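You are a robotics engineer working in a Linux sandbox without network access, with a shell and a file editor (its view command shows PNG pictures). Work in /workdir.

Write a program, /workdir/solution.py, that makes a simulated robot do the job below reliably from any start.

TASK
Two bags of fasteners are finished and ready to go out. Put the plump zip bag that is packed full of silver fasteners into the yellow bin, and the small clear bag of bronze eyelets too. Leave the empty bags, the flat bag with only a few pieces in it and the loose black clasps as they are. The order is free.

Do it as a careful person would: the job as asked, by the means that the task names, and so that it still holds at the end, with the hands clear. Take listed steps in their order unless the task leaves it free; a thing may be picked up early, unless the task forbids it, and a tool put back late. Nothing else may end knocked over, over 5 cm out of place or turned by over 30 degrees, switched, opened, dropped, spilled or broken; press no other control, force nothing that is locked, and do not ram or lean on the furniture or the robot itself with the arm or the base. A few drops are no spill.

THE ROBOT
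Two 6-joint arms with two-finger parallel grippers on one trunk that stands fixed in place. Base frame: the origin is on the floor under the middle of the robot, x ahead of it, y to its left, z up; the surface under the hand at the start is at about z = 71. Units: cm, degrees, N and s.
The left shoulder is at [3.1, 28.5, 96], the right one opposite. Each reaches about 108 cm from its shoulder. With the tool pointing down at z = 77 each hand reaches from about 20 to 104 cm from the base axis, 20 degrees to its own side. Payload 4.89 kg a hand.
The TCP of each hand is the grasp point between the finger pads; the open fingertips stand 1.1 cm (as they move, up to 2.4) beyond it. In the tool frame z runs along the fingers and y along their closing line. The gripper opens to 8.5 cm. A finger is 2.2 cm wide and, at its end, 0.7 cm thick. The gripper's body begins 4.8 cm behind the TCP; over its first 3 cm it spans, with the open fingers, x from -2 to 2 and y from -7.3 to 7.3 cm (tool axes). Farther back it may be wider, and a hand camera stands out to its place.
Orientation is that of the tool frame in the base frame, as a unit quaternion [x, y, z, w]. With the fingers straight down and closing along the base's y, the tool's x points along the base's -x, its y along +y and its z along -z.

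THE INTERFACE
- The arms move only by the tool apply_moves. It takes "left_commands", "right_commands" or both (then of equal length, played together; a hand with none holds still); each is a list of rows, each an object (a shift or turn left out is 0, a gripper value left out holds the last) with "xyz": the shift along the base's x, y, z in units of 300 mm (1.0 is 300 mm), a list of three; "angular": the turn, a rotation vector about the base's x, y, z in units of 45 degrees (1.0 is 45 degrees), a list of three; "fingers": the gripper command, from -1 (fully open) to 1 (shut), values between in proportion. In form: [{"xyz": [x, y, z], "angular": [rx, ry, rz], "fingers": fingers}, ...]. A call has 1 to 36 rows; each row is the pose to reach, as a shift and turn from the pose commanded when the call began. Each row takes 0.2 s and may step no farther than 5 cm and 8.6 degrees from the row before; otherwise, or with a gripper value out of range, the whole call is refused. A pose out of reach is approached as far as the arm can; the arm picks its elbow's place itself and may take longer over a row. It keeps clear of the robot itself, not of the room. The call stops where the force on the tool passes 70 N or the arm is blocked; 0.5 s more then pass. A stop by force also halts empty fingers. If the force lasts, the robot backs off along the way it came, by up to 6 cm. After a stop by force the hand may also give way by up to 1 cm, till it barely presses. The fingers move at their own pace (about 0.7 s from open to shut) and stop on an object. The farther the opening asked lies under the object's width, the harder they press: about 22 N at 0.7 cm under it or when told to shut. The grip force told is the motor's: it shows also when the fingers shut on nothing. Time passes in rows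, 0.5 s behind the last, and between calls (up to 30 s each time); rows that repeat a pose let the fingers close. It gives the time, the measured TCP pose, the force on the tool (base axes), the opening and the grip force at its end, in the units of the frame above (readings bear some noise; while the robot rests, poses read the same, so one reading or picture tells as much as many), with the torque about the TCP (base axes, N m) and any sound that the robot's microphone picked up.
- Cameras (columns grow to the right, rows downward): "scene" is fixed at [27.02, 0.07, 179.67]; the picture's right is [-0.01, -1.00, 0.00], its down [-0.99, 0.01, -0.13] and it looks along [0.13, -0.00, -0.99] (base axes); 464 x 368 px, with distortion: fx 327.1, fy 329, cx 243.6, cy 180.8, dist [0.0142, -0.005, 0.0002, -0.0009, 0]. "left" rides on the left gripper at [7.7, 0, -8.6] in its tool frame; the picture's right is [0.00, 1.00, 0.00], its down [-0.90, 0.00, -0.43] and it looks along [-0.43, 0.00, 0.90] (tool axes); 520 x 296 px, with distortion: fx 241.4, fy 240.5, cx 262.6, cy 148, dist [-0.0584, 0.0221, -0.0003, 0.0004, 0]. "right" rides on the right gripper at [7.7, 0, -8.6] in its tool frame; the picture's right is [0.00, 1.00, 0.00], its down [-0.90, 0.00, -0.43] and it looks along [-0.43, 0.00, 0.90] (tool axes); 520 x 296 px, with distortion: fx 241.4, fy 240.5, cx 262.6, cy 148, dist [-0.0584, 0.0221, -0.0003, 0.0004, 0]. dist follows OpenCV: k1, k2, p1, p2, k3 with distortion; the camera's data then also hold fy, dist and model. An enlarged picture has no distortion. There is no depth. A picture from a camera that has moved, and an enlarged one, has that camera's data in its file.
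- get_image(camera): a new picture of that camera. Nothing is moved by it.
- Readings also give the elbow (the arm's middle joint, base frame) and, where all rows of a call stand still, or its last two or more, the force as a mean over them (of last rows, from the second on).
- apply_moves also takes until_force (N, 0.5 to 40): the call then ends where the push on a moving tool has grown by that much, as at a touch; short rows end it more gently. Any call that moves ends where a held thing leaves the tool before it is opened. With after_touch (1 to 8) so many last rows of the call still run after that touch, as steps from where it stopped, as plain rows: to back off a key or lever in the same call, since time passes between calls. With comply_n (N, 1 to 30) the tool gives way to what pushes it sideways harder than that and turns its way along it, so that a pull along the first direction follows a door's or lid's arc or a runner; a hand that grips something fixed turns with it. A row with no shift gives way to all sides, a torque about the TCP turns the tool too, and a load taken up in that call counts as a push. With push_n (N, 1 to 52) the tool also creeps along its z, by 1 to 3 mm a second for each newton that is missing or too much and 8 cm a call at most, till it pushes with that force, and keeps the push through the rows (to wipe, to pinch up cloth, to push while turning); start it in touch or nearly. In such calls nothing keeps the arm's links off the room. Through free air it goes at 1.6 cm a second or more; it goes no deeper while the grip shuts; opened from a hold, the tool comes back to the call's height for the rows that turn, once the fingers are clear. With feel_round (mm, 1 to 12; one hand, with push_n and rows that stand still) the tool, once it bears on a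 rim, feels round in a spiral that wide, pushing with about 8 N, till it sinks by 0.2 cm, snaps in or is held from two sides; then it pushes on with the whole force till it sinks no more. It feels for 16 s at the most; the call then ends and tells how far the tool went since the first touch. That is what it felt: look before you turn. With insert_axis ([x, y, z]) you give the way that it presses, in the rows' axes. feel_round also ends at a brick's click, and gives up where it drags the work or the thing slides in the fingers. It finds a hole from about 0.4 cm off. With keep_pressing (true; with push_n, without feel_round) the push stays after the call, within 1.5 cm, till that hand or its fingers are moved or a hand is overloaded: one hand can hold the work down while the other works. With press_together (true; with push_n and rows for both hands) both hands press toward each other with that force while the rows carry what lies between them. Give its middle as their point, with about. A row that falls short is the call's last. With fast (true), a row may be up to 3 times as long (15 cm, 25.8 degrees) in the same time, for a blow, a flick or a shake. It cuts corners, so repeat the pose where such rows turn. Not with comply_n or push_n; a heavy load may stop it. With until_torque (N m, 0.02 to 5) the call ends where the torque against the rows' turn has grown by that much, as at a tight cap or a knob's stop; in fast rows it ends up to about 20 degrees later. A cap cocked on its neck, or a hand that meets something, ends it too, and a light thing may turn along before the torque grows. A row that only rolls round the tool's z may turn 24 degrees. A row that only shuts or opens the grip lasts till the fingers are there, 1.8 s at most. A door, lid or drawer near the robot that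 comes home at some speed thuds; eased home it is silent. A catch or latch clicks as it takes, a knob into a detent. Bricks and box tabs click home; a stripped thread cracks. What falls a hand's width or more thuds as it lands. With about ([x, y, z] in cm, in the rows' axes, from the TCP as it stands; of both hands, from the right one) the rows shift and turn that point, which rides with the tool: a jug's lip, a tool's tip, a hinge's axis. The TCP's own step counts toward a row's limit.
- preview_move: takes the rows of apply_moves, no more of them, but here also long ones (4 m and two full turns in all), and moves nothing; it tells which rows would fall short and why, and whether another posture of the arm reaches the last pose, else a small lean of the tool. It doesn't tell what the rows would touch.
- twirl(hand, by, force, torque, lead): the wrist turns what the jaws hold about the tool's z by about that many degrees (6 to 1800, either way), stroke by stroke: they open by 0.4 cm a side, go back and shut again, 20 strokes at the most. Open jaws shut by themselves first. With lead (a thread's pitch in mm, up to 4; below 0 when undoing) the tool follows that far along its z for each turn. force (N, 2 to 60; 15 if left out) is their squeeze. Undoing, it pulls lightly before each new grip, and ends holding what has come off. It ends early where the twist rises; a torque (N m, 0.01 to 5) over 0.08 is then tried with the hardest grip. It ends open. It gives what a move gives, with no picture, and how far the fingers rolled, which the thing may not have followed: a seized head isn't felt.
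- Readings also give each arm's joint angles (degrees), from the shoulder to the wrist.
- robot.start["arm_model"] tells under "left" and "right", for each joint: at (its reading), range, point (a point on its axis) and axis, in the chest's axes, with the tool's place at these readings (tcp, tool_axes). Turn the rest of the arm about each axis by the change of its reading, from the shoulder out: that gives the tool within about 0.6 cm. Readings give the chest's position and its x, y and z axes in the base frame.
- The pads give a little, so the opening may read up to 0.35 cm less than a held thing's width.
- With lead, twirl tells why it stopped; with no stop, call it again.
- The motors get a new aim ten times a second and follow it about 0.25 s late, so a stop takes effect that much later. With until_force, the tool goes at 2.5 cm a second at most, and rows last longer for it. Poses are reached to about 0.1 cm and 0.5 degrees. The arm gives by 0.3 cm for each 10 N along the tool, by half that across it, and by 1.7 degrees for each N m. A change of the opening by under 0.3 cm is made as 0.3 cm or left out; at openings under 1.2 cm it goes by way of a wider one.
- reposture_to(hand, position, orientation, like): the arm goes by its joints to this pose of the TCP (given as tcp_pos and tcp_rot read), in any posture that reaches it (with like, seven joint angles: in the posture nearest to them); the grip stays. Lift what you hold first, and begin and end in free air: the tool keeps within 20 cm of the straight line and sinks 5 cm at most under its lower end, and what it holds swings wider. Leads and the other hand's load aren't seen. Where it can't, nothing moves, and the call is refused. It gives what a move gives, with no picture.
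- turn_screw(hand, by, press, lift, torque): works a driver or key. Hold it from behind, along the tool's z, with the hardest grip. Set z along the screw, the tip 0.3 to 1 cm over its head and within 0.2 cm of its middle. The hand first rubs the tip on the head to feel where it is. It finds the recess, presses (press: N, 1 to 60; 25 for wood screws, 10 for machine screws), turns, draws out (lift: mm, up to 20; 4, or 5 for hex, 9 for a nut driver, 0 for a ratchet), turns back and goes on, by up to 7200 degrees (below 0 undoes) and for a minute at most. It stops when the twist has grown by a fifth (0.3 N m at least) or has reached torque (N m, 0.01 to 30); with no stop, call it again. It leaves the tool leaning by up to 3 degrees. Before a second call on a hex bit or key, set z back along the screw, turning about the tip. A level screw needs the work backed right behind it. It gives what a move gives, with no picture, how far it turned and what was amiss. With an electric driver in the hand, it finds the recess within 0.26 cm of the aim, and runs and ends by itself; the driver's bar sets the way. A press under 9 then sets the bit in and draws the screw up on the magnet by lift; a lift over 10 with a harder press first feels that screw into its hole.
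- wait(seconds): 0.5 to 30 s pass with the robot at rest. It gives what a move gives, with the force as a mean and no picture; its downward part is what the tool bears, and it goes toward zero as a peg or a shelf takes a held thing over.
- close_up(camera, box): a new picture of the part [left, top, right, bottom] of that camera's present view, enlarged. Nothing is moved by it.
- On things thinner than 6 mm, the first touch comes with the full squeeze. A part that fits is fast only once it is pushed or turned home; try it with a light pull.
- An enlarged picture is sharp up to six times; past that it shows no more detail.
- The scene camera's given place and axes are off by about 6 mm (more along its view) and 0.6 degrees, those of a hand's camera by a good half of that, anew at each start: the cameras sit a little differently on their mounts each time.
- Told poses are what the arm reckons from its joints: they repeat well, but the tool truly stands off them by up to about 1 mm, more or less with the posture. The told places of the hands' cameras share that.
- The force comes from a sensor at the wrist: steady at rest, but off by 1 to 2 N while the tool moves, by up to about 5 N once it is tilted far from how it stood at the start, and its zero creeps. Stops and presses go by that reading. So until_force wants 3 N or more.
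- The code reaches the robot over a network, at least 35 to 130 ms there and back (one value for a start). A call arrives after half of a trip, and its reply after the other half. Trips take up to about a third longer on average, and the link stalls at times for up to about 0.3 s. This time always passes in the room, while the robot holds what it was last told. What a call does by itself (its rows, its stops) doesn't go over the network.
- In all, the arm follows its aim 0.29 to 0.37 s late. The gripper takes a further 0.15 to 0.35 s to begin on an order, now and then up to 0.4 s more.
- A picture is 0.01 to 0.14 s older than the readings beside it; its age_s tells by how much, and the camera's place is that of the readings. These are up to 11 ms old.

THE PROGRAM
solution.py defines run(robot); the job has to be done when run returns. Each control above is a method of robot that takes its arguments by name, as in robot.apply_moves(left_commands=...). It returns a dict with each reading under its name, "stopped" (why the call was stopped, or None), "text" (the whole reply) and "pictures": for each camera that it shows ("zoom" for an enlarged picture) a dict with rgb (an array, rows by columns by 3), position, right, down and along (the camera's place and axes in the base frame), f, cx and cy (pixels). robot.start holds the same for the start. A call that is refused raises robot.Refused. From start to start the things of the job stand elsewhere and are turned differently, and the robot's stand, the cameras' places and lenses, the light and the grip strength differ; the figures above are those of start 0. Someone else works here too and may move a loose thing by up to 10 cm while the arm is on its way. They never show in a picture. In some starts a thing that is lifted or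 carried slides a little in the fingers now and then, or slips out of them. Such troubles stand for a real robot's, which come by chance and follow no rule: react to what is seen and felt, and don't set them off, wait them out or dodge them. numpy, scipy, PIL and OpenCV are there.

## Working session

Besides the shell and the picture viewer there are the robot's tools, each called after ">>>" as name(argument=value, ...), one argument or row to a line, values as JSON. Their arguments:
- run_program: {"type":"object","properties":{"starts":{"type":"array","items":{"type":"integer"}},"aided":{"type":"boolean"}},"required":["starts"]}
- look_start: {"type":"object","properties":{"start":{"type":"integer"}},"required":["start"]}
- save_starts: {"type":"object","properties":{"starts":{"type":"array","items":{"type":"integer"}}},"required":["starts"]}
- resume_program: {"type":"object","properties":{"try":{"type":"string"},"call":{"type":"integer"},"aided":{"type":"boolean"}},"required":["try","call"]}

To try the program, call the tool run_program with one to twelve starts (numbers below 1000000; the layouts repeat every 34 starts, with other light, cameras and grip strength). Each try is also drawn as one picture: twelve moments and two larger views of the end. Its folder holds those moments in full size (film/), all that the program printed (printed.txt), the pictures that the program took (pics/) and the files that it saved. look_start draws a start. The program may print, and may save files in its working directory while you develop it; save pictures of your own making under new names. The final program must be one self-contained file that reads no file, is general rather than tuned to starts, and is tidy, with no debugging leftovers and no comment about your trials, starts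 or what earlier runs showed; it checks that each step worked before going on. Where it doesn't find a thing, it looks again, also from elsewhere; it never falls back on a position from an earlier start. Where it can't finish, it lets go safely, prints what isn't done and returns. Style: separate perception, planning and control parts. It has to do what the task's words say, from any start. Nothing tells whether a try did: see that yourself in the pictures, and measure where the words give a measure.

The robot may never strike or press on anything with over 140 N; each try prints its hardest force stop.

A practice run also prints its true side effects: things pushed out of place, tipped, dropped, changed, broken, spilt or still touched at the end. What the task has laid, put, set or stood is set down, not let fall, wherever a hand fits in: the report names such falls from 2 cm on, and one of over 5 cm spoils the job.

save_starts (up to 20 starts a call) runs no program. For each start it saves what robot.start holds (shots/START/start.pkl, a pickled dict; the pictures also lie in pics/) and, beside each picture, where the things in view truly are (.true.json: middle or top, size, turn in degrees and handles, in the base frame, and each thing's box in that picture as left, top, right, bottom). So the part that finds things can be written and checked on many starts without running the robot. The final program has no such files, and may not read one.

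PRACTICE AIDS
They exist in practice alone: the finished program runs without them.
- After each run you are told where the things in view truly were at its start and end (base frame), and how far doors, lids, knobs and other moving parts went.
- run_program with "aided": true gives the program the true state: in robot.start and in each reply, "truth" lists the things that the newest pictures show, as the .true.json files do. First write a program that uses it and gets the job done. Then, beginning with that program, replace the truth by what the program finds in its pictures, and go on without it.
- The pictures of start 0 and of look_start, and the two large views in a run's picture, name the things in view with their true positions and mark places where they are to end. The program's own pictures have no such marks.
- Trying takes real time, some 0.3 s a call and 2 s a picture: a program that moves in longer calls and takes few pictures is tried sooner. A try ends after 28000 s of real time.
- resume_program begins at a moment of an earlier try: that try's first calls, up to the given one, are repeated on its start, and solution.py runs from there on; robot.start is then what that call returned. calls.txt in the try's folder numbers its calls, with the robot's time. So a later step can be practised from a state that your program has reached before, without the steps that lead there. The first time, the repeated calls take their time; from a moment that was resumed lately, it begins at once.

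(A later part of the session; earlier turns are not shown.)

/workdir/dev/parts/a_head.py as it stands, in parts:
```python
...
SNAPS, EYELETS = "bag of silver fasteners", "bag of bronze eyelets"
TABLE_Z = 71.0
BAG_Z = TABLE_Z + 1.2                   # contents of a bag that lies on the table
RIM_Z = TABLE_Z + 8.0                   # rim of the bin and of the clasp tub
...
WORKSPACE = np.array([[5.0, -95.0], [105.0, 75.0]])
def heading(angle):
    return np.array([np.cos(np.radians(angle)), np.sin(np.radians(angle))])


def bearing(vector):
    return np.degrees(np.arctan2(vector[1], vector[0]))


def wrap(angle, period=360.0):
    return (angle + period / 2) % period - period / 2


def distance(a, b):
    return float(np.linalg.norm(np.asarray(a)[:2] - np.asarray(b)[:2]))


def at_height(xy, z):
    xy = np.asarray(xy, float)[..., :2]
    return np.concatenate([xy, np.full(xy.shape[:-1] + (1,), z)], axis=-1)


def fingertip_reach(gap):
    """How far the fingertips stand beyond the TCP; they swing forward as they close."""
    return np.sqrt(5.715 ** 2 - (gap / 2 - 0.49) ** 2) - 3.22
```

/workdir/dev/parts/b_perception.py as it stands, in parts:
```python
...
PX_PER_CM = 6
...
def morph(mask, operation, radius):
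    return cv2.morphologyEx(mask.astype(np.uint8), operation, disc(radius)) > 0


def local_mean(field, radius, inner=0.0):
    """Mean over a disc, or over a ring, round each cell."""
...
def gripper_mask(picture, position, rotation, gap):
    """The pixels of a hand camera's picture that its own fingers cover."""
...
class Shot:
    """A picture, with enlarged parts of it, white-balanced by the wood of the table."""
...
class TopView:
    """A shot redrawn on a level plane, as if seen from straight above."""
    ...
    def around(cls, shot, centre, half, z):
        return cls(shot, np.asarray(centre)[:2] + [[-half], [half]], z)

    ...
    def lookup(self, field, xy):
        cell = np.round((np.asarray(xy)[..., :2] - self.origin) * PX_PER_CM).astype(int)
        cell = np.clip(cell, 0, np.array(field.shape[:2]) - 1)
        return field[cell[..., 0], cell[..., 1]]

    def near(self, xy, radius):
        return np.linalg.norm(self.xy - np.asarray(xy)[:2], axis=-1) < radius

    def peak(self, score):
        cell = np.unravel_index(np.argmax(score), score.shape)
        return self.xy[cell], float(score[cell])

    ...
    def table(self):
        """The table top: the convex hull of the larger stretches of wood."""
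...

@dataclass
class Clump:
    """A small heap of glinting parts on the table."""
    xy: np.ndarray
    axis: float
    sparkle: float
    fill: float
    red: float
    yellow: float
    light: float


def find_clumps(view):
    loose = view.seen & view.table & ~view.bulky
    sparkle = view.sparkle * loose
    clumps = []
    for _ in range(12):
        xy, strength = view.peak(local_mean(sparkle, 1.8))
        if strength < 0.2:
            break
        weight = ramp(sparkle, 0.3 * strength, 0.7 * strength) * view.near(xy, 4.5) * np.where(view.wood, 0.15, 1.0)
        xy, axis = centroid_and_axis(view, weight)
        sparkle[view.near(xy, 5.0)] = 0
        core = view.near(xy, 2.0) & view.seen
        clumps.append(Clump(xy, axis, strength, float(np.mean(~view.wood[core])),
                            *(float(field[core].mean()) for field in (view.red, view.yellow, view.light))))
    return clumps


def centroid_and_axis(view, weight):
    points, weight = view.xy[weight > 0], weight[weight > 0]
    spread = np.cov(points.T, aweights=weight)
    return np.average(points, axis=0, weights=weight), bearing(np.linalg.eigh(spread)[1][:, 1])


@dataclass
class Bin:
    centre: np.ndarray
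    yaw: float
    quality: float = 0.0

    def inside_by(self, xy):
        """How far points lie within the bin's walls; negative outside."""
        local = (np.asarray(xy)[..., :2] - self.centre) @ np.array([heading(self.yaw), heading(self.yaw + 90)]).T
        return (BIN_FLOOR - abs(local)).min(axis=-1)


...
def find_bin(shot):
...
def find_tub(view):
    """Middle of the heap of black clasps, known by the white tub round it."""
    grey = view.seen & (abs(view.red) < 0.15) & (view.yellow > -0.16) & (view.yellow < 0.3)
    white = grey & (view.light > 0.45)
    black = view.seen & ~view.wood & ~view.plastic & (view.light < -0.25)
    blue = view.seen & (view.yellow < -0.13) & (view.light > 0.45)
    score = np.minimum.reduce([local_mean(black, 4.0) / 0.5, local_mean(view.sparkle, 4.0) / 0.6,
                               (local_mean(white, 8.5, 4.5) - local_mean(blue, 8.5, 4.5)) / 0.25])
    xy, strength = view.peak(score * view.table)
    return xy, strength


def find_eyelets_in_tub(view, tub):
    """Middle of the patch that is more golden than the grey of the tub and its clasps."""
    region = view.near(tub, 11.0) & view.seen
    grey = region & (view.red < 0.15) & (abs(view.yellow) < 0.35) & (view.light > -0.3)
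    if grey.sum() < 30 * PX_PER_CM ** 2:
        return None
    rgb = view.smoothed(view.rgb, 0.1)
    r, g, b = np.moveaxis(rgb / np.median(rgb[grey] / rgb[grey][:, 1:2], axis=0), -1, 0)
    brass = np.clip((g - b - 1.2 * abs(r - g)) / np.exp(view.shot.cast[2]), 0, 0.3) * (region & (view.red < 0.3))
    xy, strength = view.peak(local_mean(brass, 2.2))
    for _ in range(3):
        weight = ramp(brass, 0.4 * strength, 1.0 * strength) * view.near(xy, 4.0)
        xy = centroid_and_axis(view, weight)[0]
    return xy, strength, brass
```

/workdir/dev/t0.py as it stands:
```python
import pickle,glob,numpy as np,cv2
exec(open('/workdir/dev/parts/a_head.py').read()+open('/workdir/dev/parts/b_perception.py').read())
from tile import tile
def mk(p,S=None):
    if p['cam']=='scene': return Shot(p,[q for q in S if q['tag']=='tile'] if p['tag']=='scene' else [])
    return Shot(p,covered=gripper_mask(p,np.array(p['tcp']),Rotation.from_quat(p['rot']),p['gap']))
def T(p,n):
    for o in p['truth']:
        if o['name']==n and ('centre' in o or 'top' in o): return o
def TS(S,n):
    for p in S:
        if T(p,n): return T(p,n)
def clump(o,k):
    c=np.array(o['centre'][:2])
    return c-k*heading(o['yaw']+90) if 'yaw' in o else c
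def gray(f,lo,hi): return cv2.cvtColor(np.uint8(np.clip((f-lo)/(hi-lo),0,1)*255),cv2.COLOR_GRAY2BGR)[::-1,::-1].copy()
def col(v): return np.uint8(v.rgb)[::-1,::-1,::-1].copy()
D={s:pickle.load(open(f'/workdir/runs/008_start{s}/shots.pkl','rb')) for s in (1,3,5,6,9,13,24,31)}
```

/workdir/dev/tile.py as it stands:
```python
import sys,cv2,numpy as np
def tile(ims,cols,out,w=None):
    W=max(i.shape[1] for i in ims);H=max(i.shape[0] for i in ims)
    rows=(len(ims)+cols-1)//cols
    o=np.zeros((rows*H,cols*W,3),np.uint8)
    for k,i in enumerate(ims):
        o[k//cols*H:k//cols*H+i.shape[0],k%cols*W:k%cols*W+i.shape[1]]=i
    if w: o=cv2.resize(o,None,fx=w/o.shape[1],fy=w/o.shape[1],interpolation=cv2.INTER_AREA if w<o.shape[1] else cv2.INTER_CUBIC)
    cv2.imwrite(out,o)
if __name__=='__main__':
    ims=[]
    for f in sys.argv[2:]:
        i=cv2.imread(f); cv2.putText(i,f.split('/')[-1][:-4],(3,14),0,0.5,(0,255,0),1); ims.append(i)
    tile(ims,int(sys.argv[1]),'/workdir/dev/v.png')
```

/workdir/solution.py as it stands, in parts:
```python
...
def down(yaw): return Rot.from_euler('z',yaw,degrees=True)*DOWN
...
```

View /workdir/dev/v.png

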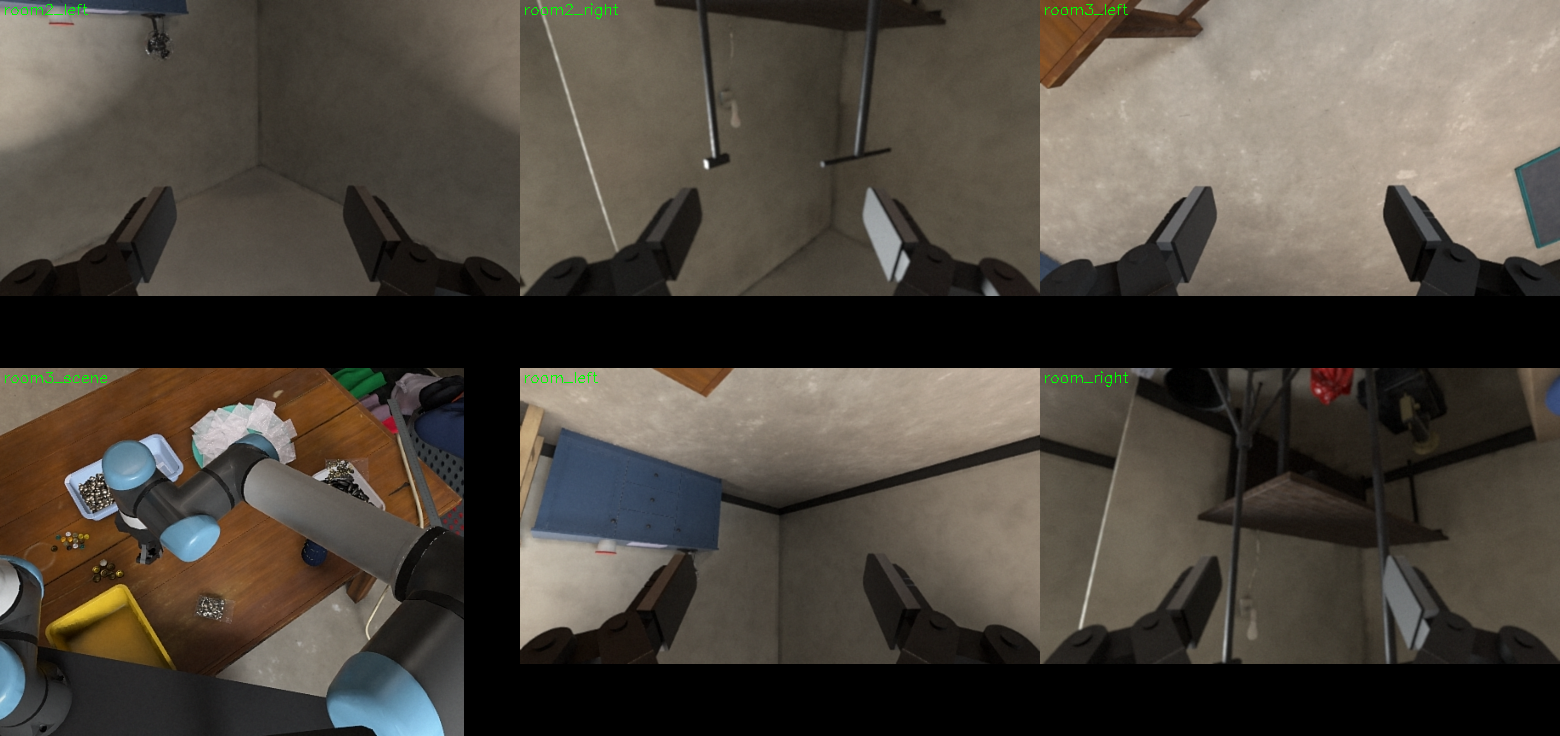

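```bash
cd /workdir/dev; python3 - <<'E'
p='parts/b_perception.py'; s=open(p).read()
i=s.index('@dataclass\nclass Clump'); j=s.index('def centroid_and_axis')
s=s[:i]+'''@dataclass
class Clump:
    """A small heap of glinting parts on the table."""
    xy: np.ndarray
    axis: float
    sparkle: float
    area: float
    red: float
    yellow: float
    light: float

    @property
    def silver(self):
        return self.sparkle > 0.4 and self.area > 9 and self.red < 0.15 and -0.15 < self.yellow < 0.25 and self.light > -0.2


def find_clumps(view):
    sparkle = view.sparkle * (view.seen & view.table & ~view.bulky)
    clumps = []
    for _ in range(15):
        xy, strength = view.peak(local_mean(sparkle, 1.8))
        if strength < 0.25:
            break
        metal = view.near(xy, 4.5) & (sparkle > 0.5 * strength) & ~view.wood
        sparkle[view.near(xy, 5.0)] = 0
        area = metal.sum() / PX_PER_CM ** 2
        if area > 4:
            colour = (float(np.median(field[metal])) for field in (view.red, view.yellow, view.light))
            clumps.append(Clump(*centroid_and_axis(view, metal), strength, area, *colour))
    return clumps


'''+s[j:]
s=s.replace("points, weight = view.xy[weight > 0], weight[weight > 0]","points, weight = view.xy[weight > 0], weight[weight > 0].astype(float)")
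s=s.replace('''    xy, strength = view.peak(score * view.table)
    return xy, strength
''','''    xy, strength = view.peak(score * view.table)
    return xy if strength > 0.6 else None
''')
s=s.replace('''    xy, strength = view.peak(local_mean(brass, 2.2))
''','''    brass *= view.sparkle > 0.2
    xy, strength = view.peak(local_mean(brass, 2.2))
    if strength < 0.045:
        return None
''').replace("    return xy, strength, brass\n","    return xy\n")
s+='''

@dataclass
class Sighting:
    """The contents of a bag, and the middle of the tub if the bag lies on that."""
    position: np.ndarray
    axis: float = 0.0
    tub: np.ndarray = None


def find_bag(bag, shot, clutter, expected=None):
    """The silver bag is known by its colour; the eyelets by theirs on the tub, and elsewhere by being new there."""
    corners = WORKSPACE if expected is None else expected.position[:2] + [[-22.0], [22.0]]
    if bag == EYELETS and (expected is None or expected.tub is not None):
        view = TopView(shot, corners, RIM_Z + 0.6)
        tub = find_tub(view)
        xy = None if tub is None else find_eyelets_in_tub(view, tub)
        if xy is not None:
            return Sighting(at_height(xy, view.z), tub=tub)
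    clumps = find_clumps(TopView(shot, corners, BAG_Z))
    if bag == SNAPS and any(clump.silver for clump in clumps):
        clumps = [clump for clump in clumps if clump.silver]
    elif expected is None:
        clumps = [clump for clump in clumps if clutter is not None and clump.sparkle > 0.35 and clump.area > 7
                  and all(distance(clump.xy, xy) > 3.5 for xy in clutter)]
    if expected is None:
        clump = max(clumps, key=lambda c: c.sparkle * c.area, default=None)
    else:
        clumps = [clump for clump in clumps if distance(clump.xy, expected.position) < 4.5]
        clump = min(clumps, key=lambda c: distance(c.xy, expected.position), default=None)
    return None if clump is None else Sighting(at_height(clump.xy, BAG_Z), clump.axis)


def combine(sightings, shots):
    """One sighting from those of several shots taken round the bag: where their lines of sight meet."""
    rays = [(s.position - shot.position) / np.linalg.norm(s.position - shot.position) for s, shot in zip(sightings, shots)]
    across = [np.eye(3) - np.outer(ray, ray) for ray in rays]
    point = np.linalg.solve(sum(across), sum(a @ shot.position for a, shot in zip(across, shots)))
    if max(np.linalg.norm(a @ (point - shot.position)) for a, shot in zip(across, shots)) > 1.2:
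        return None
    tubs = [s.tub for s in sightings if s.tub is not None]
    axis = bearing(sum(heading(2 * s.axis) for s in sightings)) / 2
    return Sighting(point, axis, np.mean(tubs, axis=0) if tubs else None)


def glint_near(shot, xy, z, radius):
    """Middle of the glinting parts that lie within the radius of a point, or None."""
    view = TopView.around(shot, xy, radius + 5.0, z)
    sparkle = view.sparkle * view.seen
    middle, strength = view.peak(local_mean(sparkle, 1.8) * view.near(xy, radius))
    if strength < 0.2:
        return None
    return centroid_and_axis(view, (sparkle > 0.6 * strength) & view.near(middle, 4.5))[0]


'''
open(p,'w').write(s)
E
cat > parts/c_planning.py <<'E'
# ------------------------------------------------------------------------------- planning

CARRY_Z = TABLE_Z + 17.5                # a held bag clears everything on the table
LOOK_Z = TABLE_Z + 26.0
SHOULDER_PLATE_X = 17.0                 # front edge of the plate that carries the arms, about level with the bin's rim
TABLE_GRASP_GAP, TUB_GRASP_GAP, RELEASE_GAP, OPEN_GAP = 7.2, 8.0, 5.5, 8.5
TUB_GRASP_TILT = 27.0

# Boxes (x from, x to, half y) that the open hand fills at heights over the table, in the tool's axes.
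HAND_OUTLINE = {0.5: [(-1.1, 1.1, 4.4)], 4.5: [(-2.0, 2.0, 6.8)], 8.0: [(-3.5, 3.5, 7.0), (0.0, 10.5, 3.0)]}
# Boxes that a held bag and the fingers that let it go fill inside the bin.
RELEASE_OUTLINE = [(-5.5, 5.5, 2.8), (-2.0, 2.0, 6.5)]


@dataclass
class Pose:
    """A TCP pose: fingers down, turned by yaw and then leaned sideways in the plane they close in."""
    position: np.ndarray
    yaw: float
    tilt: float = 0.0

    @property
    def rotation(self):
        return Rotation.from_euler("ZX", [self.yaw, self.tilt], degrees=True) * Rotation.from_quat([0, 1, 0, 0])

    def at(self, z):
        return Pose(at_height(self.position, z), self.yaw, self.tilt)


@dataclass
class Reach:
    """The ring round its base in which an arm can point its fingers down."""
    base: np.ndarray
    side: int
    NEAR, FAR, WRIST_OFFSET, WRIST_RANGE = 36.0, 90.0, 13.5, 150.0

    def radius(self, xy):
        return np.linalg.norm(np.asarray(xy)[..., :2] - self.base, axis=-1)

    def strain(self, xy):
        """Zero in the comfortable part of the ring, growing toward its borders and beyond."""
        radius = self.radius(xy)
        return np.maximum(radius - (self.FAR - 6), 0) + np.maximum(self.NEAR + 2 - radius, 0)

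    def neutral_yaw(self, xy):
        lean = np.degrees(np.arcsin(min(1.0, self.WRIST_OFFSET / self.radius(xy))))
        return bearing(xy[:2] - self.base) + self.side * lean

    def nearest_yaw(self, xy, yaw, period=360.0):
        neutral = self.neutral_yaw(xy)
        return neutral + wrap(yaw - neutral, period)

    def yaws(self, xy, step):
        return self.neutral_yaw(xy) + np.arange(-self.WRIST_RANGE, self.WRIST_RANGE + 1, step)

    def viewpoint(self, xy, z):
        radius = self.radius(xy)
        return at_height(self.base + (xy[:2] - self.base) * np.clip(radius, self.NEAR, self.FAR - 5) / radius, z)

    def parking(self):
        position = at_height(self.base + [0.0, 48.0 * self.side], TABLE_Z + 34.0)
        return Pose(position, self.neutral_yaw(position))


def outline(boxes, xy, yaw):
    """Points spread over boxes of the tool's frame, for a hand at xy."""
    local = np.vstack([np.mgrid[back:front:7j, -half:half:7j].reshape(2, -1).T for back, front, half in boxes])
    return np.asarray(xy)[..., None, :2] + local @ np.array([-heading(yaw), heading(yaw + 90)])


def signed_distance(free):
    inside, outside = (cv2.distanceTransform(np.uint8(mask), cv2.DIST_L2, 5) for mask in (free, ~free))
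    return np.clip((inside - outside) / PX_PER_CM, -50, 50)


def room_round_bag(shots, xy, height):
    """Distance from obstacles at a height over the table. A place is free if any shot sees the table through it."""
    free = False
    for shot in shots:
        view = TopView.around(shot, xy, 18.0, TABLE_Z + height)
        blocked = view.bulky | ~view.seen | morph(view.plastic | (view.yellow < -0.1), cv2.MORPH_OPEN, 1.0)
        if height < 1:
            blocked |= morph(~view.wood, cv2.MORPH_OPEN, 0.4) & ~view.near(xy, 6.5)
        free = free | ~blocked
    return view, signed_distance(free)


def plan_table_grasp(sighting, shots, reach, failed_yaws):
    """Straight down on the contents: across the bag if there is room, else turned clear of its neighbours."""
    xy = sighting.position[:2]
    rooms = {height: room_round_bag(shots, xy, height) for height in HAND_OUTLINE}

    def merit(yaw):
        clearance = min(view.lookup(room, outline(HAND_OUTLINE[height], xy, yaw)).min()
                        for height, (view, room) in rooms.items())
        askew = abs(wrap(yaw - sighting.axis, 180)) / 90
        failures = sum(abs(wrap(yaw - failed, 180)) < 25 for failed in failed_yaws)
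        return min(clearance, 2.0) - 0.8 * askew - failures - 0.001 * abs(yaw - reach.neutral_yaw(xy))

    support = TABLE_Z if sighting.position[2] < BAG_Z + 2.0 else sighting.position[2] - (BAG_Z - TABLE_Z)
    return Pose(at_height(xy, support + fingertip_reach(0) + 0.07), max(reach.yaws(xy, 5), key=merit))


def plan_tub_grasp(sighting, reach):
    """Leaned so that the inner finger gets under the bag and the outer one passes over the rim.

    Closing upright would shove the bag off the rim and down among the clasps.
    """
    outward = bearing(sighting.position[:2] - sighting.tub)
    yaw = reach.nearest_yaw(sighting.position, outward - 90, 180)
    tilt = TUB_GRASP_TILT if abs(wrap(yaw + 90 - outward)) < 90 else -TUB_GRASP_TILT
    fingertips = at_height(sighting.position[:2] + 0.5 * heading(outward), RIM_Z - 0.5)
    rotation = Pose(fingertips, yaw, tilt).rotation
    return Pose(fingertips - rotation.apply([0, 0, fingertip_reach(0)]), yaw, tilt)


def release_clearance(bin_, xy, yaw):
    points = outline(RELEASE_OUTLINE, xy, yaw)
    return np.minimum(bin_.inside_by(points), points[..., 0] - SHOULDER_PLATE_X).min(axis=-1)


def plan_releases(bin_, taken, reach, present):
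    """Poses over the bin, best first: clear of the walls and the plate, beside other bags, close to the present pose."""
    grid = bin_.centre + np.mgrid[-12:12.1:0.5, -12:12.1:0.5].reshape(2, -1).T
    grid = grid[bin_.inside_by(grid) > 2]
    apart = np.min([np.linalg.norm(grid - xy, axis=1) for xy in taken or [bin_.centre]], axis=0)
    travel = np.linalg.norm(grid - present.position[:2], axis=1)
    general = 0.25 * np.minimum(apart, 6.0 if taken else 3.0) - 0.1 * reach.strain(grid) - 0.02 * travel
    options = []
    for turn in range(0, 360, 15):
        yaw = reach.nearest_yaw(bin_.centre, bin_.yaw + turn)
        clearance = release_clearance(bin_, grid, yaw)
        merit = np.minimum(clearance, 1.5) + general - 0.002 * abs(yaw - present.yaw)
        best = np.argmax(merit)
        if clearance[best] > -1 and abs(yaw - reach.neutral_yaw(grid[best])) < reach.WRIST_RANGE:
            options.append((merit[best], Pose(at_height(grid[best], CARRY_Z), yaw)))
    return [pose for _, pose in sorted(options, key=lambda option: -option[0])]


def plan_route(view, start, goal, reach):
    """A point to go by, so that a bag which slips on the way lands on bare table."""
    hazard = local_mean(~view.wood & ~view.plastic, 6.0)
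    vias = np.vstack([(start[:2] + goal[:2]) / 2, view.xy[::3 * PX_PER_CM, ::3 * PX_PER_CM].reshape(-1, 2)])
    cost = 5 * reach.strain(vias)
    for end in (start[:2], goal[:2]):
        path = vias[:, None] + np.linspace(0, 1, 30)[:, None] * (end - vias)[:, None]
        cost += np.linalg.norm(end - vias, axis=1) * (1 + 6 * view.lookup(hazard, path).mean(axis=1))
    return vias[np.argmin(cost)]


def plan_handover(view, reaches):
    """The barest spot of the table that both arms reach."""
    bare = morph(view.wood, cv2.MORPH_CLOSE, 0.4) & view.table
    return view.peak(signed_distance(bare) - sum(reach.strain(view.xy) for reach in reaches))[0]


E
cat > parts/d_control.py <<'E'
# -------------------------------------------------------------------------------- control

ROW_STEP, ROW_TURN, ROWS_PER_CALL = 4.5, 7.5, 20
TOUCH_FORCE = 4.0
HELD_GAP = 0.1                          # shut on a bag, the fingers stay farther apart than this
ATTEMPTS = 7


class Setback(Exception):
    """A step did not work out."""


class Arm:
    def __init__(self, robot, name):
        self.robot, self.name, self.reading = robot, name, robot.start
        shoulder = np.array(robot.start["arm_model"][name]["point"][0]) @ np.array(robot.start["chest axes"])
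        self.reach = Reach((shoulder + robot.start["chest position"])[:2], 1 if name == "left" else -1)

    @property
    def position(self):
        return np.array(self.reading[f"{self.name}_tcp_pos"], float)

    @property
    def rotation(self):
        return Rotation.from_quat(self.reading[f"{self.name}_tcp_rot"])

    @property
    def gap(self):
        return self.reading[f"{self.name}_finger_gap"]

    @property
    def pose(self):
        x_axis, y_axis, _ = self.rotation.as_matrix().T
        yaw = self.reach.nearest_yaw(self.position, bearing(-x_axis))
        return Pose(self.position, yaw, np.degrees(np.arcsin(y_axis[2])))

    def rows(self, poses):
        return [{"xyz": ((pose.position - self.position) / 30).tolist(),
                 "angular": ((pose.rotation * self.rotation.inv()).as_rotvec(degrees=True) / 45).tolist()}
                for pose in poses]

    def apply(self, rows, **options):
        self.reading = self.robot.apply_moves(**{f"{self.name}_commands": rows}, **options)
        return self.reading["stopped"]

    def path(self, goal, step, round_base):
        """Poses from here to the goal, in a straight line or swinging round the arm's base."""
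        start, base = self.pose, self.reach.base
        length = np.linalg.norm(goal.position - start.position)
        angles = [bearing(pose.position[:2] - base) for pose in (start, goal)]
        radii = [self.reach.radius(pose.position) for pose in (start, goal)]
        if round_base:
            length = np.linalg.norm([np.radians(angles[1] - angles[0]) * max(radii), radii[1] - radii[0],
                                     goal.position[2] - start.position[2]])
        turn = np.hypot(goal.yaw - start.yaw, goal.tilt - start.tilt)
        count = int(np.ceil(max(length / step, turn / ROW_TURN, 1)))
        poses = []
        for t in np.arange(1, count + 1) / count:
            position = start.position + t * (goal.position - start.position)
            if round_base:
                position[:2] = base + np.interp(t, [0, 1], radii) * heading(np.interp(t, [0, 1], angles))
            poses.append(Pose(position, start.yaw + t * (goal.yaw - start.yaw), start.tilt + t * (goal.tilt - start.tilt)))
        return poses

    def move(self, goal, step=ROW_STEP, round_base=False, touch=None):
        """Go to a pose. Given a touch force, stop on meeting something and tell whether that happened."""
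        poses = self.path(goal, step, round_base)
        for first in range(0, len(poses), ROWS_PER_CALL):
            part = poses[first:first + ROWS_PER_CALL]
            stopped = self.apply(self.rows(part), **({"until_force": touch} if touch else {}))
            if stopped and "left the tool" in str(stopped):
                raise Setback("the bag slipped out of the fingers")
            if stopped and touch:
                return True
            if stopped or np.linalg.norm(self.position - part[-1].position) > 1.0:
                raise Setback(f"the {self.name} arm fell short ({stopped or 'out of reach'})")
        return False

    def can_reach(self, goal):
        poses = self.path(goal.at(self.position[2]), np.inf, False)
        rows = self.rows([poses[len(poses) // 2], poses[-1], goal])
        return "fall short" not in self.robot.preview_move(**{f"{self.name}_commands": rows})["text"]

    def set_gap(self, gap):
        self.apply([{"fingers": 1 - 2 * gap / OPEN_GAP}] * 5)

    def rise(self, z):
        if self.position[2] < z - 0.5:
            self.move(self.pose.at(z), step=2.5)

    def travel(self, goal):
        self.rise(CARRY_Z)
        self.move(goal, round_base=True)

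    def park(self):
        if distance(self.position, self.reach.parking().position) > 2:
            self.travel(self.reach.parking())

    def look(self):
        self.reading = {**self.reading, **self.robot.get_image(camera=self.name)}
        picture = self.reading["pictures"][self.name]
        return Shot(picture, covered=gripper_mask(picture, self.position, self.rotation, self.gap))


class Job:
    def __init__(self, robot):
        self.robot = robot
        self.arms = [Arm(robot, "right"), Arm(robot, "left")]
        self.overview = None            # the table as the scene camera last saw it
        self.clutter = None             # glinting things that lay on the table from the start
        self.bin = None
        self.placed = {}                # bag -> where it lies in the bin
        self.failed_yaws = []

    # Looking

    def survey(self):
        for arm in self.arms:
            arm.park()
        picture = self.robot.get_image(camera="scene")["pictures"]["scene"]
        height, width = picture["rgb"].shape[:2]
        boxes = [[width * i // 3, height * j // 3, width * (i + 1) // 3, height * (j + 1) // 3]
                 for i in range(3) for j in range(3)]
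        shot = Shot(picture, [self.robot.close_up(camera="scene", box=box)["pictures"]["zoom"] for box in boxes])
        self.overview = TopView(shot, WORKSPACE, BAG_Z)
        return shot

    def shots_of_table(self):
        """The scene camera's shot, and then, for as long as more are wanted, the hands' from all over the table."""
        yield self.survey()
        for arm in self.arms:
            for xy in np.mgrid[30:75:22, -55:30:40].reshape(2, -1).T:
                if min(self.arms, key=lambda a: a.reach.radius(xy)) is arm:
                    arm.travel(Pose(arm.reach.viewpoint(xy, LOOK_Z + 8), 0.0))
                    yield arm.look()
            arm.park()

    def search(self, bag):
        sighting, bin_ = None, None
        for shot in self.shots_of_table():
            sighting = sighting or find_bag(bag, shot, self.clutter)
            bin_ = bin_ or find_bin(shot)
            if self.clutter is None:
                self.clutter = [clump.xy for clump in find_clumps(self.overview) if not clump.silver]
            if sighting and bin_:
                self.bin = bin_
                return sighting
        raise Setback("the bag was not found" if bin_ else "the bin was not found")

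    def inspect(self, arm, bag, sighting):
        """Look at the bag from three sides, which also cancels the error of the camera's mount."""
        position = arm.reach.viewpoint(sighting.position, LOOK_Z)
        shots, found = [], []
        for turn in (-120, 0, 120):
            arm.travel(Pose(position, arm.reach.neutral_yaw(position) + turn))
            shots.append(arm.look())
            found.append(find_bag(bag, shots[-1], self.clutter, sighting))
        pairs = [(s, shot) for s, shot in zip(found, shots) if s]
        sighting = combine(*zip(*pairs)) if len(pairs) > 1 else None
        if sighting is None:
            raise Setback("the bag is no longer where it was seen")
        return sighting, shots

    # Picking

    def choose_arm(self, sighting):
        able = [arm for arm in self.arms if arm.reach.radius(sighting.position) < Reach.FAR]
        if not able:
            raise Setback("the bag is out of reach")
        chosen = min(able, key=lambda arm: arm.reach.strain(sighting.position) + 3 * arm.reach.strain(self.bin.centre))
        for arm in self.arms:
            if arm is not chosen:
                arm.park()
        return chosen

    def pick_from_table(self, arm, sighting, shots):
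        grasp = plan_table_grasp(sighting, shots, arm.reach, self.failed_yaws)
        arm.set_gap(TABLE_GRASP_GAP)
        arm.move(Pose(arm.reach.viewpoint(grasp.position, CARRY_Z), grasp.yaw))
        arm.move(grasp.at(CARRY_Z - 3))
        touched = arm.move(grasp, step=0.5, touch=TOUCH_FORCE)
        middle = glint_near(arm.look(), grasp.position, grasp.position[2] - 1.3, 3.0)
        if middle is None or distance(middle, grasp.position) > 2.0:
            raise Setback("the bag is not between the fingers")
        self.failed_yaws.append(grasp.yaw)
        if touched and arm.position[2] > grasp.position[2] + 1.0:
            raise Setback("the hand met something on its way down")
        if touched:
            arm.move(grasp.at(arm.position[2] + 0.3))
        self.grip_and_lift(arm)

    def pick_from_tub(self, arm, sighting):
        grasp = plan_tub_grasp(sighting, arm.reach)
        arm.set_gap(TUB_GRASP_GAP)
        arm.move(grasp.at(grasp.position[2] + 10))
        arm.move(grasp.at(grasp.position[2] + 5), step=2.0)
        touched = arm.move(grasp, step=0.4, touch=TOUCH_FORCE)
        arm.look()
        if touched and arm.position[2] > grasp.position[2] + 0.7:
            raise Setback("the hand met something on its way down")
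        self.grip_and_lift(arm)

    def grip_and_lift(self, arm):
        arm.set_gap(0.0)
        arm.move(arm.pose.at(arm.position[2] + 5), step=1.0)
        arm.move(Pose(at_height(arm.position, CARRY_Z), arm.pose.yaw), step=2.0)
        if arm.gap < HELD_GAP:
            raise Setback("the fingers closed on nothing")
        self.failed_yaws.clear()

    # Placing

    def carry(self, arm, goal):
        via = plan_route(self.overview, arm.position, goal.position, arm.reach)
        arm.move(Pose(at_height(via, CARRY_Z), (arm.pose.yaw + goal.yaw) / 2), step=3.0)
        arm.move(goal, step=3.0)

    def choose_release(self, arm):
        for pose in plan_releases(self.bin, list(self.placed.values()), arm.reach, arm.pose):
            if arm.can_reach(pose.at(TABLE_Z + 3)):
                return pose
        return None

    def set_down(self, arm):
        """Lower the bag till it is borne and let go; keep it, and rise again, if it meets something too soon."""
        pose = arm.pose
        touched = arm.move(pose.at(TABLE_Z + 5.5), step=0.5, touch=3.0)
        if touched and arm.position[2] > TABLE_Z + 6.5:
            arm.rise(CARRY_Z)
            return False
        if touched or arm.move(pose.at(TABLE_Z + 2.9), step=0.2, touch=3.0):
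            arm.move(pose.at(arm.position[2] + 0.15))
        arm.set_gap(RELEASE_GAP)
        arm.move(pose.at(arm.position[2] + 5), step=1.0)
        arm.rise(LOOK_Z - 3)
        return True

    def place(self, arm, bag):
        release = self.choose_release(arm)
        if release is None:
            spot = plan_handover(self.overview, [a.reach for a in self.arms])
            self.carry(arm, Pose(at_height(spot, CARRY_Z), arm.reach.nearest_yaw(spot, arm.pose.yaw, 180)))
            self.set_down(arm)
            raise Setback("the bin is out of this arm's reach, so the bag is left for the other")
        self.carry(arm, release)
        for _ in range(ATTEMPTS):
            self.bin = find_bin(arm.look()) or self.bin
            release = self.choose_release(arm)
            if release is None:
                raise Setback("no place in the bin can be reached")
            settled = distance(release.position, arm.position) < 1.5 and abs(release.yaw - arm.pose.yaw) < 20
            arm.move(release, step=3.0)
            if arm.gap < HELD_GAP:
                raise Setback("the bag slipped out of the fingers")
            if settled and self.set_down(arm):
                break
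        else:
            raise Setback("the bag could not be lowered into the bin")
        shot = arm.look()
        self.bin = find_bin(shot) or self.bin
        middle = glint_near(shot, release.position, BAG_Z + 0.4, 4.0)
        if middle is None or self.bin.inside_by(middle) < 0:
            raise Setback("the bag does not lie in the bin")
        self.placed[bag] = middle

    # The whole job

    def deliver(self, bag):
        sighting = self.search(bag)
        arm = self.choose_arm(sighting)
        arm.set_gap(OPEN_GAP)
        sighting, shots = self.inspect(arm, bag, sighting)
        if sighting.tub is None:
            self.pick_from_table(arm, sighting, shots)
        else:
            self.pick_from_tub(arm, sighting)
        self.place(arm, bag)

    def run(self):
        for bag in (SNAPS, EYELETS):
            for _ in range(ATTEMPTS):
                try:
                    self.deliver(bag)
                    break
                except (Setback, self.robot.Refused) as setback:
                    print(f"{bag}: {setback}")
        for arm in self.arms:
            arm.park()
        for bag in (SNAPS, EYELETS):
            print(f"The {bag} is in the bin." if bag in self.placed else f"Not done: the {bag} is not in the bin.")


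def run(robot):
    Job(robot).run()
E
cat > parts/z_dev.py <<'E'


# ---- dev logging only
import pickle as _pk, traceback as _tb
_LOG=[]; _PICS=[]
def _note(s): _LOG.append(s)
def _fmt(x):
    if isinstance(x,np.ndarray): return str(np.round(x,1).tolist())
    if isinstance(x,(float,np.floating)): return '%.2f'%x
    if hasattr(x,'__dataclass_fields__'): return type(x).__name__+'('+' '.join(_fmt(getattr(x,k)) for k in x.__dataclass_fields__)+')'
    if isinstance(x,list): return '['+' '.join(_fmt(v) for v in x[:2])+']'
    return str(x)
def _wrap(name):
    f=globals()[name]
    def g(*a,**k):
        r=f(*a,**k); _note(f'   {name} -> {_fmt(r)}'); return r
    globals()[name]=g
for _n in 'find_bag find_bin combine glint_near plan_table_grasp plan_tub_grasp plan_releases plan_route plan_handover'.split():
    if _n in globals(): _wrap(_n)
_print=print
def print(*a): _note('PRINT '+' '.join(map(str,a))); _print(*a)
class _Spy:
    def __init__(s,r): s.r=r; s.start=r.start; s.Refused=r.Refused; s.last=r.start; s.n=0; s.seen={}
    def __getattr__(s,name):
        def call(**k):
            q=getattr(s.r,name)(**k); s.n+=1
            tr=''
            for o in q.get('truth',[]) or []:
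                if o['name'] in('filled snap bag','bronze eyelet bag','dispatch bin','clasp tub','navy thread cone') and name!='close_up':
                    c=np.array(o.get('centre',o.get('top')))
                    if o['name']=='dispatch bin': c[2]=0
                    if np.linalg.norm(c-s.seen.get(o['name'],0))>0.3: tr+=f" <{o['name'].split()[-2]} {c.tolist()} {o.get('yaw','')}>"; s.seen[o['name']]=c
            if name in('apply_moves','wait'):
                s.last=q; h='left' if 'left_commands' in k else 'right'
                snd=' '.join(l for l in q['text'].split('\n') if 'sound' in l or 'heard' in l)
                _note(f"{s.n} t{q['clock']:.0f} {h[0]} {np.round(q[h+'_tcp_pos'],1).tolist()} F{q[h+'_force']} g{q[h+'_finger_gap']} {str(q['stopped'] or '')[-90:]}{snd}{tr}")
            elif name=='preview_move':
                if 'short' in q['text']: _note(f"{s.n} preview {q['text'][:110]}")
            else:
                c=k['camera']; p=dict(q['pictures'][c if name=='get_image' else 'zoom'])
                p.update(cam=c,tag='tile' if name=='close_up' else 'scene' if c=='scene' else 'hand',n=s.n,truth=q.get('truth',[]))
                if c!='scene': p.update(tcp=s.last[c+'_tcp_pos'],rot=s.last[c+'_tcp_rot'],gap=s.last[c+'_finger_gap'])
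                _PICS.append(p)
                if name=='get_image': _note(f"{s.n} pic {c}{tr}")
            return q
        return call
_run=run
def run(robot):
    spy=_Spy(robot)
    try: _run(spy)
    except Exception: _note(_tb.format_exc()); raise
    finally:
        try: spy.get_image(camera='scene')
        except Exception: pass
        open('log.txt','w').write('\n'.join(_LOG)+'\n'); _pk.dump(_PICS,open('shots.pkl','wb'))
E
cat > build.sh <<'E'
#!/bin/bash
cd /workdir/dev/parts
if [ "$1" = final ]; then cat a_head.py b_perception.py c_planning.py d_control.py > /workdir/solution.py
else cat a_head.py b_perception.py c_planning.py d_control.py z_dev.py $2 > /workdir/solution.py; fi
python3 -m py_compile /workdir/solution.py && rm -rf /workdir/__pycache__
E
chmod +x build.sh; ./build.sh
sed -i "s|open('/workdir/dev/parts/b_perception.py').read())|open('/workdir/dev/parts/b_perception.py').read()+open('/workdir/dev/parts/c_planning.py').read())|" t0.py
cat > v5.py <<'E'
from t0 import *
R=Reach(np.array([6.,-42]),-1)
for s,S in D.items():
    sh=mk(S[0],S); a=find_bag(SNAPS,sh,None); e=find_bag(EYELETS,sh,None); b=find_bin(sh)
    L=[mk(p) for p in S if p['tag']=='look0'][:2]; f=[find_bag(SNAPS,x,[],a) for x in L]; cb=combine(f,L)
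    L1=[mk(p) for p in S if p['tag']=='look1'][:2]; f1=[find_bag(EYELETS,x,[],e) for x in L1]; ce=combine(f1,L1)
    o=TS(S,'filled snap bag'); g=plan_table_grasp(cb,L,R,[])
    low=[(glint_near(mk(p),p['tcp'],72.2,3),p['tcp']) for p in S if p['tag']=='low0']
    aft=[(glint_near(mk(p),p['tcp'],72.6,4),p['tcp']) for p in S if p['tag']=='after0']
    rel=plan_releases(b,[],R,g)[0]
    print(s,np.round(cb.position-[*clump(o,1.1),0],1),round(wrap(cb.axis-o['yaw']-90,180)),round(wrap(g.yaw-cb.axis,180)),np.round(ce.position-[*clump(TS(S,'bronze eyelet bag'),1.5),0],1),'low',[None if m is None else round(distance(m,t),1) for m,t in low+aft],np.round(rel.position[:2]-b.centre,1),round(rel.yaw-b.yaw),plan_route(TopView(sh,WORKSPACE,BAG_Z),e.position,rel.position,R))
E
time python3 v5.py
```

```text
1 [ 0.3  0.3 71. ] 18 67 [-0.2  0.6 80.2] low [0.7, 0.8] [-1.5  3. ] -45 [77. -5.]
3 [-0.2  0.  71.4] 5 -5 [-0.1  0.5 78.8] low [0.6, 0.9] [ 3. -1.] -225 [71. -5.]
5 [-0.1 -0.1 71.1] 12 26 [ 0.2  0.4 79.4] low [0.6, 0.1] [-1.5 -3. ] -45 [ 50. -11.]
6 [ 0.1 -0.1 70.7] 5 -11 [-0.4  0.7 79.2] low [0.3, 0.4] [-2.5  2. ] -45 [44. 13.]
9 [-0.2 -0.  71.4] 19 63 [-0.3  0.4 79.4] low [None, 0.9, 0.4] [2.  2.5] -45 [ 80. -11.]
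13 [-0.1  0.2 71.3] -5 70 [-0.4  0.6 79.4] low [0.9, 0.2] [ 3.  -1.5] -135 [71. -8.]
24 [ 0.  -0.2 71.6] -2 -5 [-0.5  0.5 79.6] low [0.1, 0.9] [-2.  -2.5] -135 [ 68. -11.]
31 [-0.2  0.3 69.2] -2 -20 [-0.3  0.6 78.1] low [1.3, 1.4] [2.  2.5] 45 [71. -8.]
real	0m21.931s
user	0m20.155s
sys	0m3.284s
```

>>> run_program(
  starts=[100,107,109,112,119],
  aided=true,
)

```text
start 100: the program ran to its end; ended at 168 s after 94 calls; force stops 0; side effects: something was spilt; picture: runs/014_start100/film.png
truly, at the start (base frame, cm): filled snap bag middle [53.0, 27.1, 71.9], turned -40.0 degrees; dispatch bin top [35.4, 13.6, 71.4], turned 21.0 degrees; bronze eyelet bag middle [71.1, -15.2, 79.6], turned -170.0 degrees; navy thread cone middle [50.5, -10.2, 76.6], turned 135.0 degrees; clasp tub middle [64.5, -16.0, 75.0], turned 130.0 degrees; snap tray middle [62.7, 40.0, 73.5], turned 132.0 degrees; stray snap socket middle [49.4, 36.6, 71.2], turned 135.0 degrees; snap socket middle [66.6, 36.1, 71.6], turned 95.0 degrees; snap stud middle [67.0, 34.9, 71.6], turned 55.0 degrees; part-filled zip bag middle [67.3, 35.0, 71.6]; snap socket middle [68.2, 34.1, 71.6], turned 15.0 degrees; snap socket middle [68.1, 35.6, 71.6], turned -65.0 degrees; snap stud middle [69.2, 34.9, 71.6], turned -105.0 degrees; snap socket middle [68.7, 37.7, 71.6], turned -145.0 degrees; snap stud middle [69.2, 36.4, 71.6], turned 175.0 degrees; snap socket middle [70.3, 35.6, 71.6], turned 135.0 degrees
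truly, at the end (base frame, cm): filled snap bag middle [34.9, 17.0, 72.2]; dispatch bin top [35.4, 13.6, 71.4], turned 21.0 degrees; bronze eyelet bag middle [38.5, 10.1, 72.6]
The bag of silver fasteners is in the bin.
The bag of bronze eyelets is in the bin.

start 107: the program ran to its end; ended at 160 s after 91 calls; force stops 0; side effects: none; picture: runs/014_start107/film.png
truly, at the start (base frame, cm): filled snap bag middle [56.6, -22.3, 71.9], turned 33.0 degrees; dispatch bin top [39.4, 6.6, 71.4], turned -33.0 degrees; bronze eyelet bag middle [44.5, -66.0, 79.6], turned 145.0 degrees; navy thread cone middle [33.5, -47.9, 76.6], turned 90.0 degrees; clasp tub middle [39.3, -61.9, 75.0], turned 85.0 degrees; bright brass button middle [56.4, -6.9, 71.3], turned 150.0 degrees; flat antique brass button middle [57.0, -5.0, 71.3], turned 90.0 degrees; dark-faced brass button middle [58.6, -3.9, 71.3], turned 170.0 degrees; dished antique brass button middle [59.3, -5.9, 71.3], turned 110.0 degrees; flat antique brass button middle [58.5, -1.7, 71.3], turned 130.0 degrees; pearl-faced button middle [61.1, -5.0, 71.3], turned -150.0 degrees; bright brass button middle [60.5, -2.8, 71.3], turned -170.0 degrees; empty zip bag middle [60.7, -57.8, 73.5]; small button middle [68.3, -2.7, 71.2], turned 90.0 degrees; empty zip bag middle [61.6, -58.9, 73.3]; stray snap socket middle [65.8, -14.0, 71.2], turned 90.0 degrees
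truly, at the end (base frame, cm): filled snap bag middle [37.4, 4.9, 72.4]; dispatch bin top [39.4, 6.6, 71.4], turned -33.0 degrees; bronze eyelet bag middle [40.8, 7.5, 73.0]
The bag of silver fasteners is in the bin.
The bag of bronze eyelets is in the bin.

start 109: the program crashed; ended at 569 s after 357 calls; force stops 0; side effects: something was spilt; picture: runs/014_start109/film.png
truly, at the start (base frame, cm): filled snap bag middle [32.8, 10.8, 71.9], turned 179.0 degrees; dispatch bin top [17.4, 29.2, 71.3], turned 132.0 degrees; bronze eyelet bag middle [71.1, -15.3, 79.6], turned -170.0 degrees; bright brass button middle [37.7, 35.0, 71.3], turned -165.0 degrees; flat antique brass button middle [36.8, 36.7, 71.3], turned 135.0 degrees; dispatch bin middle [17.4, 29.2, 74.9], turned 132.0 degrees; dark-faced brass button middle [37.1, 38.6, 71.3], turned -145.0 degrees; dished antique brass button middle [39.1, 37.7, 71.3], turned 155.0 degrees; flat antique brass button middle [35.5, 40.1, 71.3], turned 175.0 degrees; pearl-faced button middle [39.7, 39.7, 71.3], turned -105.0 degrees; bright brass button middle [37.7, 40.8, 71.3], turned -125.0 degrees; stray snap socket middle [49.4, 36.6, 71.2], turned 135.0 degrees; navy thread cone middle [50.5, -10.3, 76.6], turned 135.0 degrees; small button middle [43.2, 46.3, 71.2], turned 135.0 degrees; small button middle [44.6, 46.8, 71.2], turned -132.0 degrees; small button middle [46.0, 46.0, 71.2], turned -101.0 degrees
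truly, at the end (base frame, cm): filled snap bag middle [50.0, 20.8, 72.1]; dispatch bin top [17.9, 29.6, 71.3], turned 136.0 degrees; bronze eyelet bag middle [31.3, 13.7, 72.1]
bag of silver fasteners: the bin is out of this arm's reach, so the bag is left for the other
bag of silver fasteners: the bin is out of this arm's reach, so the bag is left for the other
bag of silver fasteners: the bag is not between the fingers
bag of silver fasteners: the bin is out of this arm's reach, so the bag is left for the other
bag of silver fasteners: the right arm fell short (out of reach)
bag of silver fasteners: the right arm fell short (out of reach)
bag of silver fasteners: the right arm fell short (out of reach)
bag of bronze eyelets: the right arm fell short (out of reach)
bag of bronze eyelets: the bin is out of this arm's reach, so the bag is left for the other
bag of bronze eyelets: the right arm fell short (out of reach)
bag of bronze eyelets: the bin is out of this arm's reach, so the bag is left for the other
bag of bronze eyelets: the right arm fell short (out of reach)
bag of bronze eyelets: the bin is out of this arm's reach, so the bag is left for the other
bag of bronze eyelets: the right arm fell short (out of reach)
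Traceback (most recent call last):
  File "solution.py", line 872, in run
    try: _run(spy)
         ~~~~^^^^^
  File "solution.py", line 822, in run
    Job(robot).run()
    ~~~~~~~~~~~~~~^^
  File "solution.py", line 816, in run
    arm.park()
    ~~~~~~~~^^
  File "solution.py", line 625, in park
    self.travel(self.reach.parking())
    ~~~~~~~~~~~^^^^^^^^^^^^^^^^^^^^^^
  File "solution.py", line 621, in travel
    self.move(goal, round_base=True)
    ~~~~~~~~~^^^^^^^^^^^^^^^^^^^^^^^
  File "solution.py", line 604, in move
    raise Setback(f"the {self.name} arm fell short ({stopped or 'out of reach'})")
<run_path>.Setback: the right arm fell short (out of reach)

start 112: the program ran to its end; ended at 448 s after 262 calls; force stops 0; side effects: eyelet bag on the floor; eyelet bag was dropped, not set down; picture: runs/014_start112/film.png
truly, at the start (base frame, cm): filled snap bag middle [51.1, -10.9, 71.9], turned -60.0 degrees; dispatch bin top [33.5, 26.4, 71.4], turned 136.0 degrees; bronze eyelet bag middle [78.1, -22.3, 79.6], turned -170.0 degrees; navy thread cone middle [57.5, -17.3, 76.6], turned 135.0 degrees; clasp tub middle [71.6, -23.1, 75.0], turned 130.0 degrees; stray snap socket middle [56.4, 29.5, 71.2], turned 135.0 degrees; snap tray middle [69.7, 33.0, 73.5], turned 132.0 degrees; dished antique brass button middle [48.3, 31.0, 71.3], turned 162.0 degrees; snap stud middle [74.1, 27.8, 71.6], turned 55.0 degrees; snap socket middle [73.7, 29.1, 71.6], turned 95.0 degrees; part-filled zip bag middle [74.4, 28.0, 71.6]; snap socket middle [75.2, 27.0, 71.6], turned 15.0 degrees; snap socket middle [75.2, 28.5, 71.6], turned -65.0 degrees; snap stud middle [74.7, 29.8, 71.6], turned -25.0 degrees; pearl-faced button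 middle [47.0, 33.1, 71.3], turned -102.0 degrees; snap stud middle [76.3, 27.8, 71.6], turned -105.0 degrees
truly, at the end (base frame, cm): filled snap bag middle [31.5, 24.3, 72.4]; dispatch bin top [33.5, 26.4, 71.4], turned 136.0 degrees; bronze eyelet bag middle [4.5, -90.6, 0.9]
bag of silver fasteners: the hand met something on its way down
bag of bronze eyelets: the right arm fell short (out of reach)
bag of bronze eyelets: the bag slipped out of the fingers
bag of bronze eyelets: the bag slipped out of the fingers
bag of bronze eyelets: the bag slipped out of the fingers
bag of bronze eyelets: the bag is no longer where it was seen
bag of bronze eyelets: the bag slipped out of the fingers
bag of bronze eyelets: the bag is no longer where it was seen
The bag of silver fasteners is in the bin.
Not done: the bag of bronze eyelets is not in the bin.

start 119: the program ran to its end; ended at 167 s after 93 calls; force stops 0; side effects: none; picture: runs/014_start119/film.png
truly, at the start (base frame, cm): filled snap bag middle [61.7, 29.2, 71.9], turned -101.0 degrees; dispatch bin top [30.5, 27.0, 71.4], turned -85.0 degrees; bronze eyelet bag middle [78.1, -15.2, 79.6], turned -170.0 degrees; navy thread cone middle [57.5, -10.2, 76.6], turned 135.0 degrees; pearl-faced button middle [46.8, 39.7, 71.3], turned -105.0 degrees; dished antique brass button middle [46.1, 37.7, 71.3], turned 155.0 degrees; bright brass button middle [44.8, 40.8, 71.3], turned -125.0 degrees; dark-faced brass button middle [44.2, 38.6, 71.3], turned -145.0 degrees; small button middle [50.2, 46.4, 71.2], turned 135.0 degrees; flat antique brass button middle [43.9, 36.7, 71.3], turned 135.0 degrees; small button middle [53.0, 46.1, 71.2], turned -101.0 degrees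; bright brass button middle [44.7, 35.0, 71.3], turned -165.0 degrees; small button middle [51.7, 46.8, 71.2], turned -132.0 degrees; stray snap socket middle [56.4, 36.6, 71.2], turned 135.0 degrees; flat antique brass button middle [42.6, 40.1, 71.3], turned 175.0 degrees; small button middle [52.9, 47.5, 71.2], turned -70.0 degrees
truly, at the end (base frame, cm): filled snap bag middle [33.0, 26.5, 72.4]; dispatch bin top [30.5, 27.0, 71.4], turned -85.0 degrees; bronze eyelet bag middle [27.5, 25.0, 72.7]
The bag of silver fasteners is in the bin.
The bag of bronze eyelets is in the bin.
```

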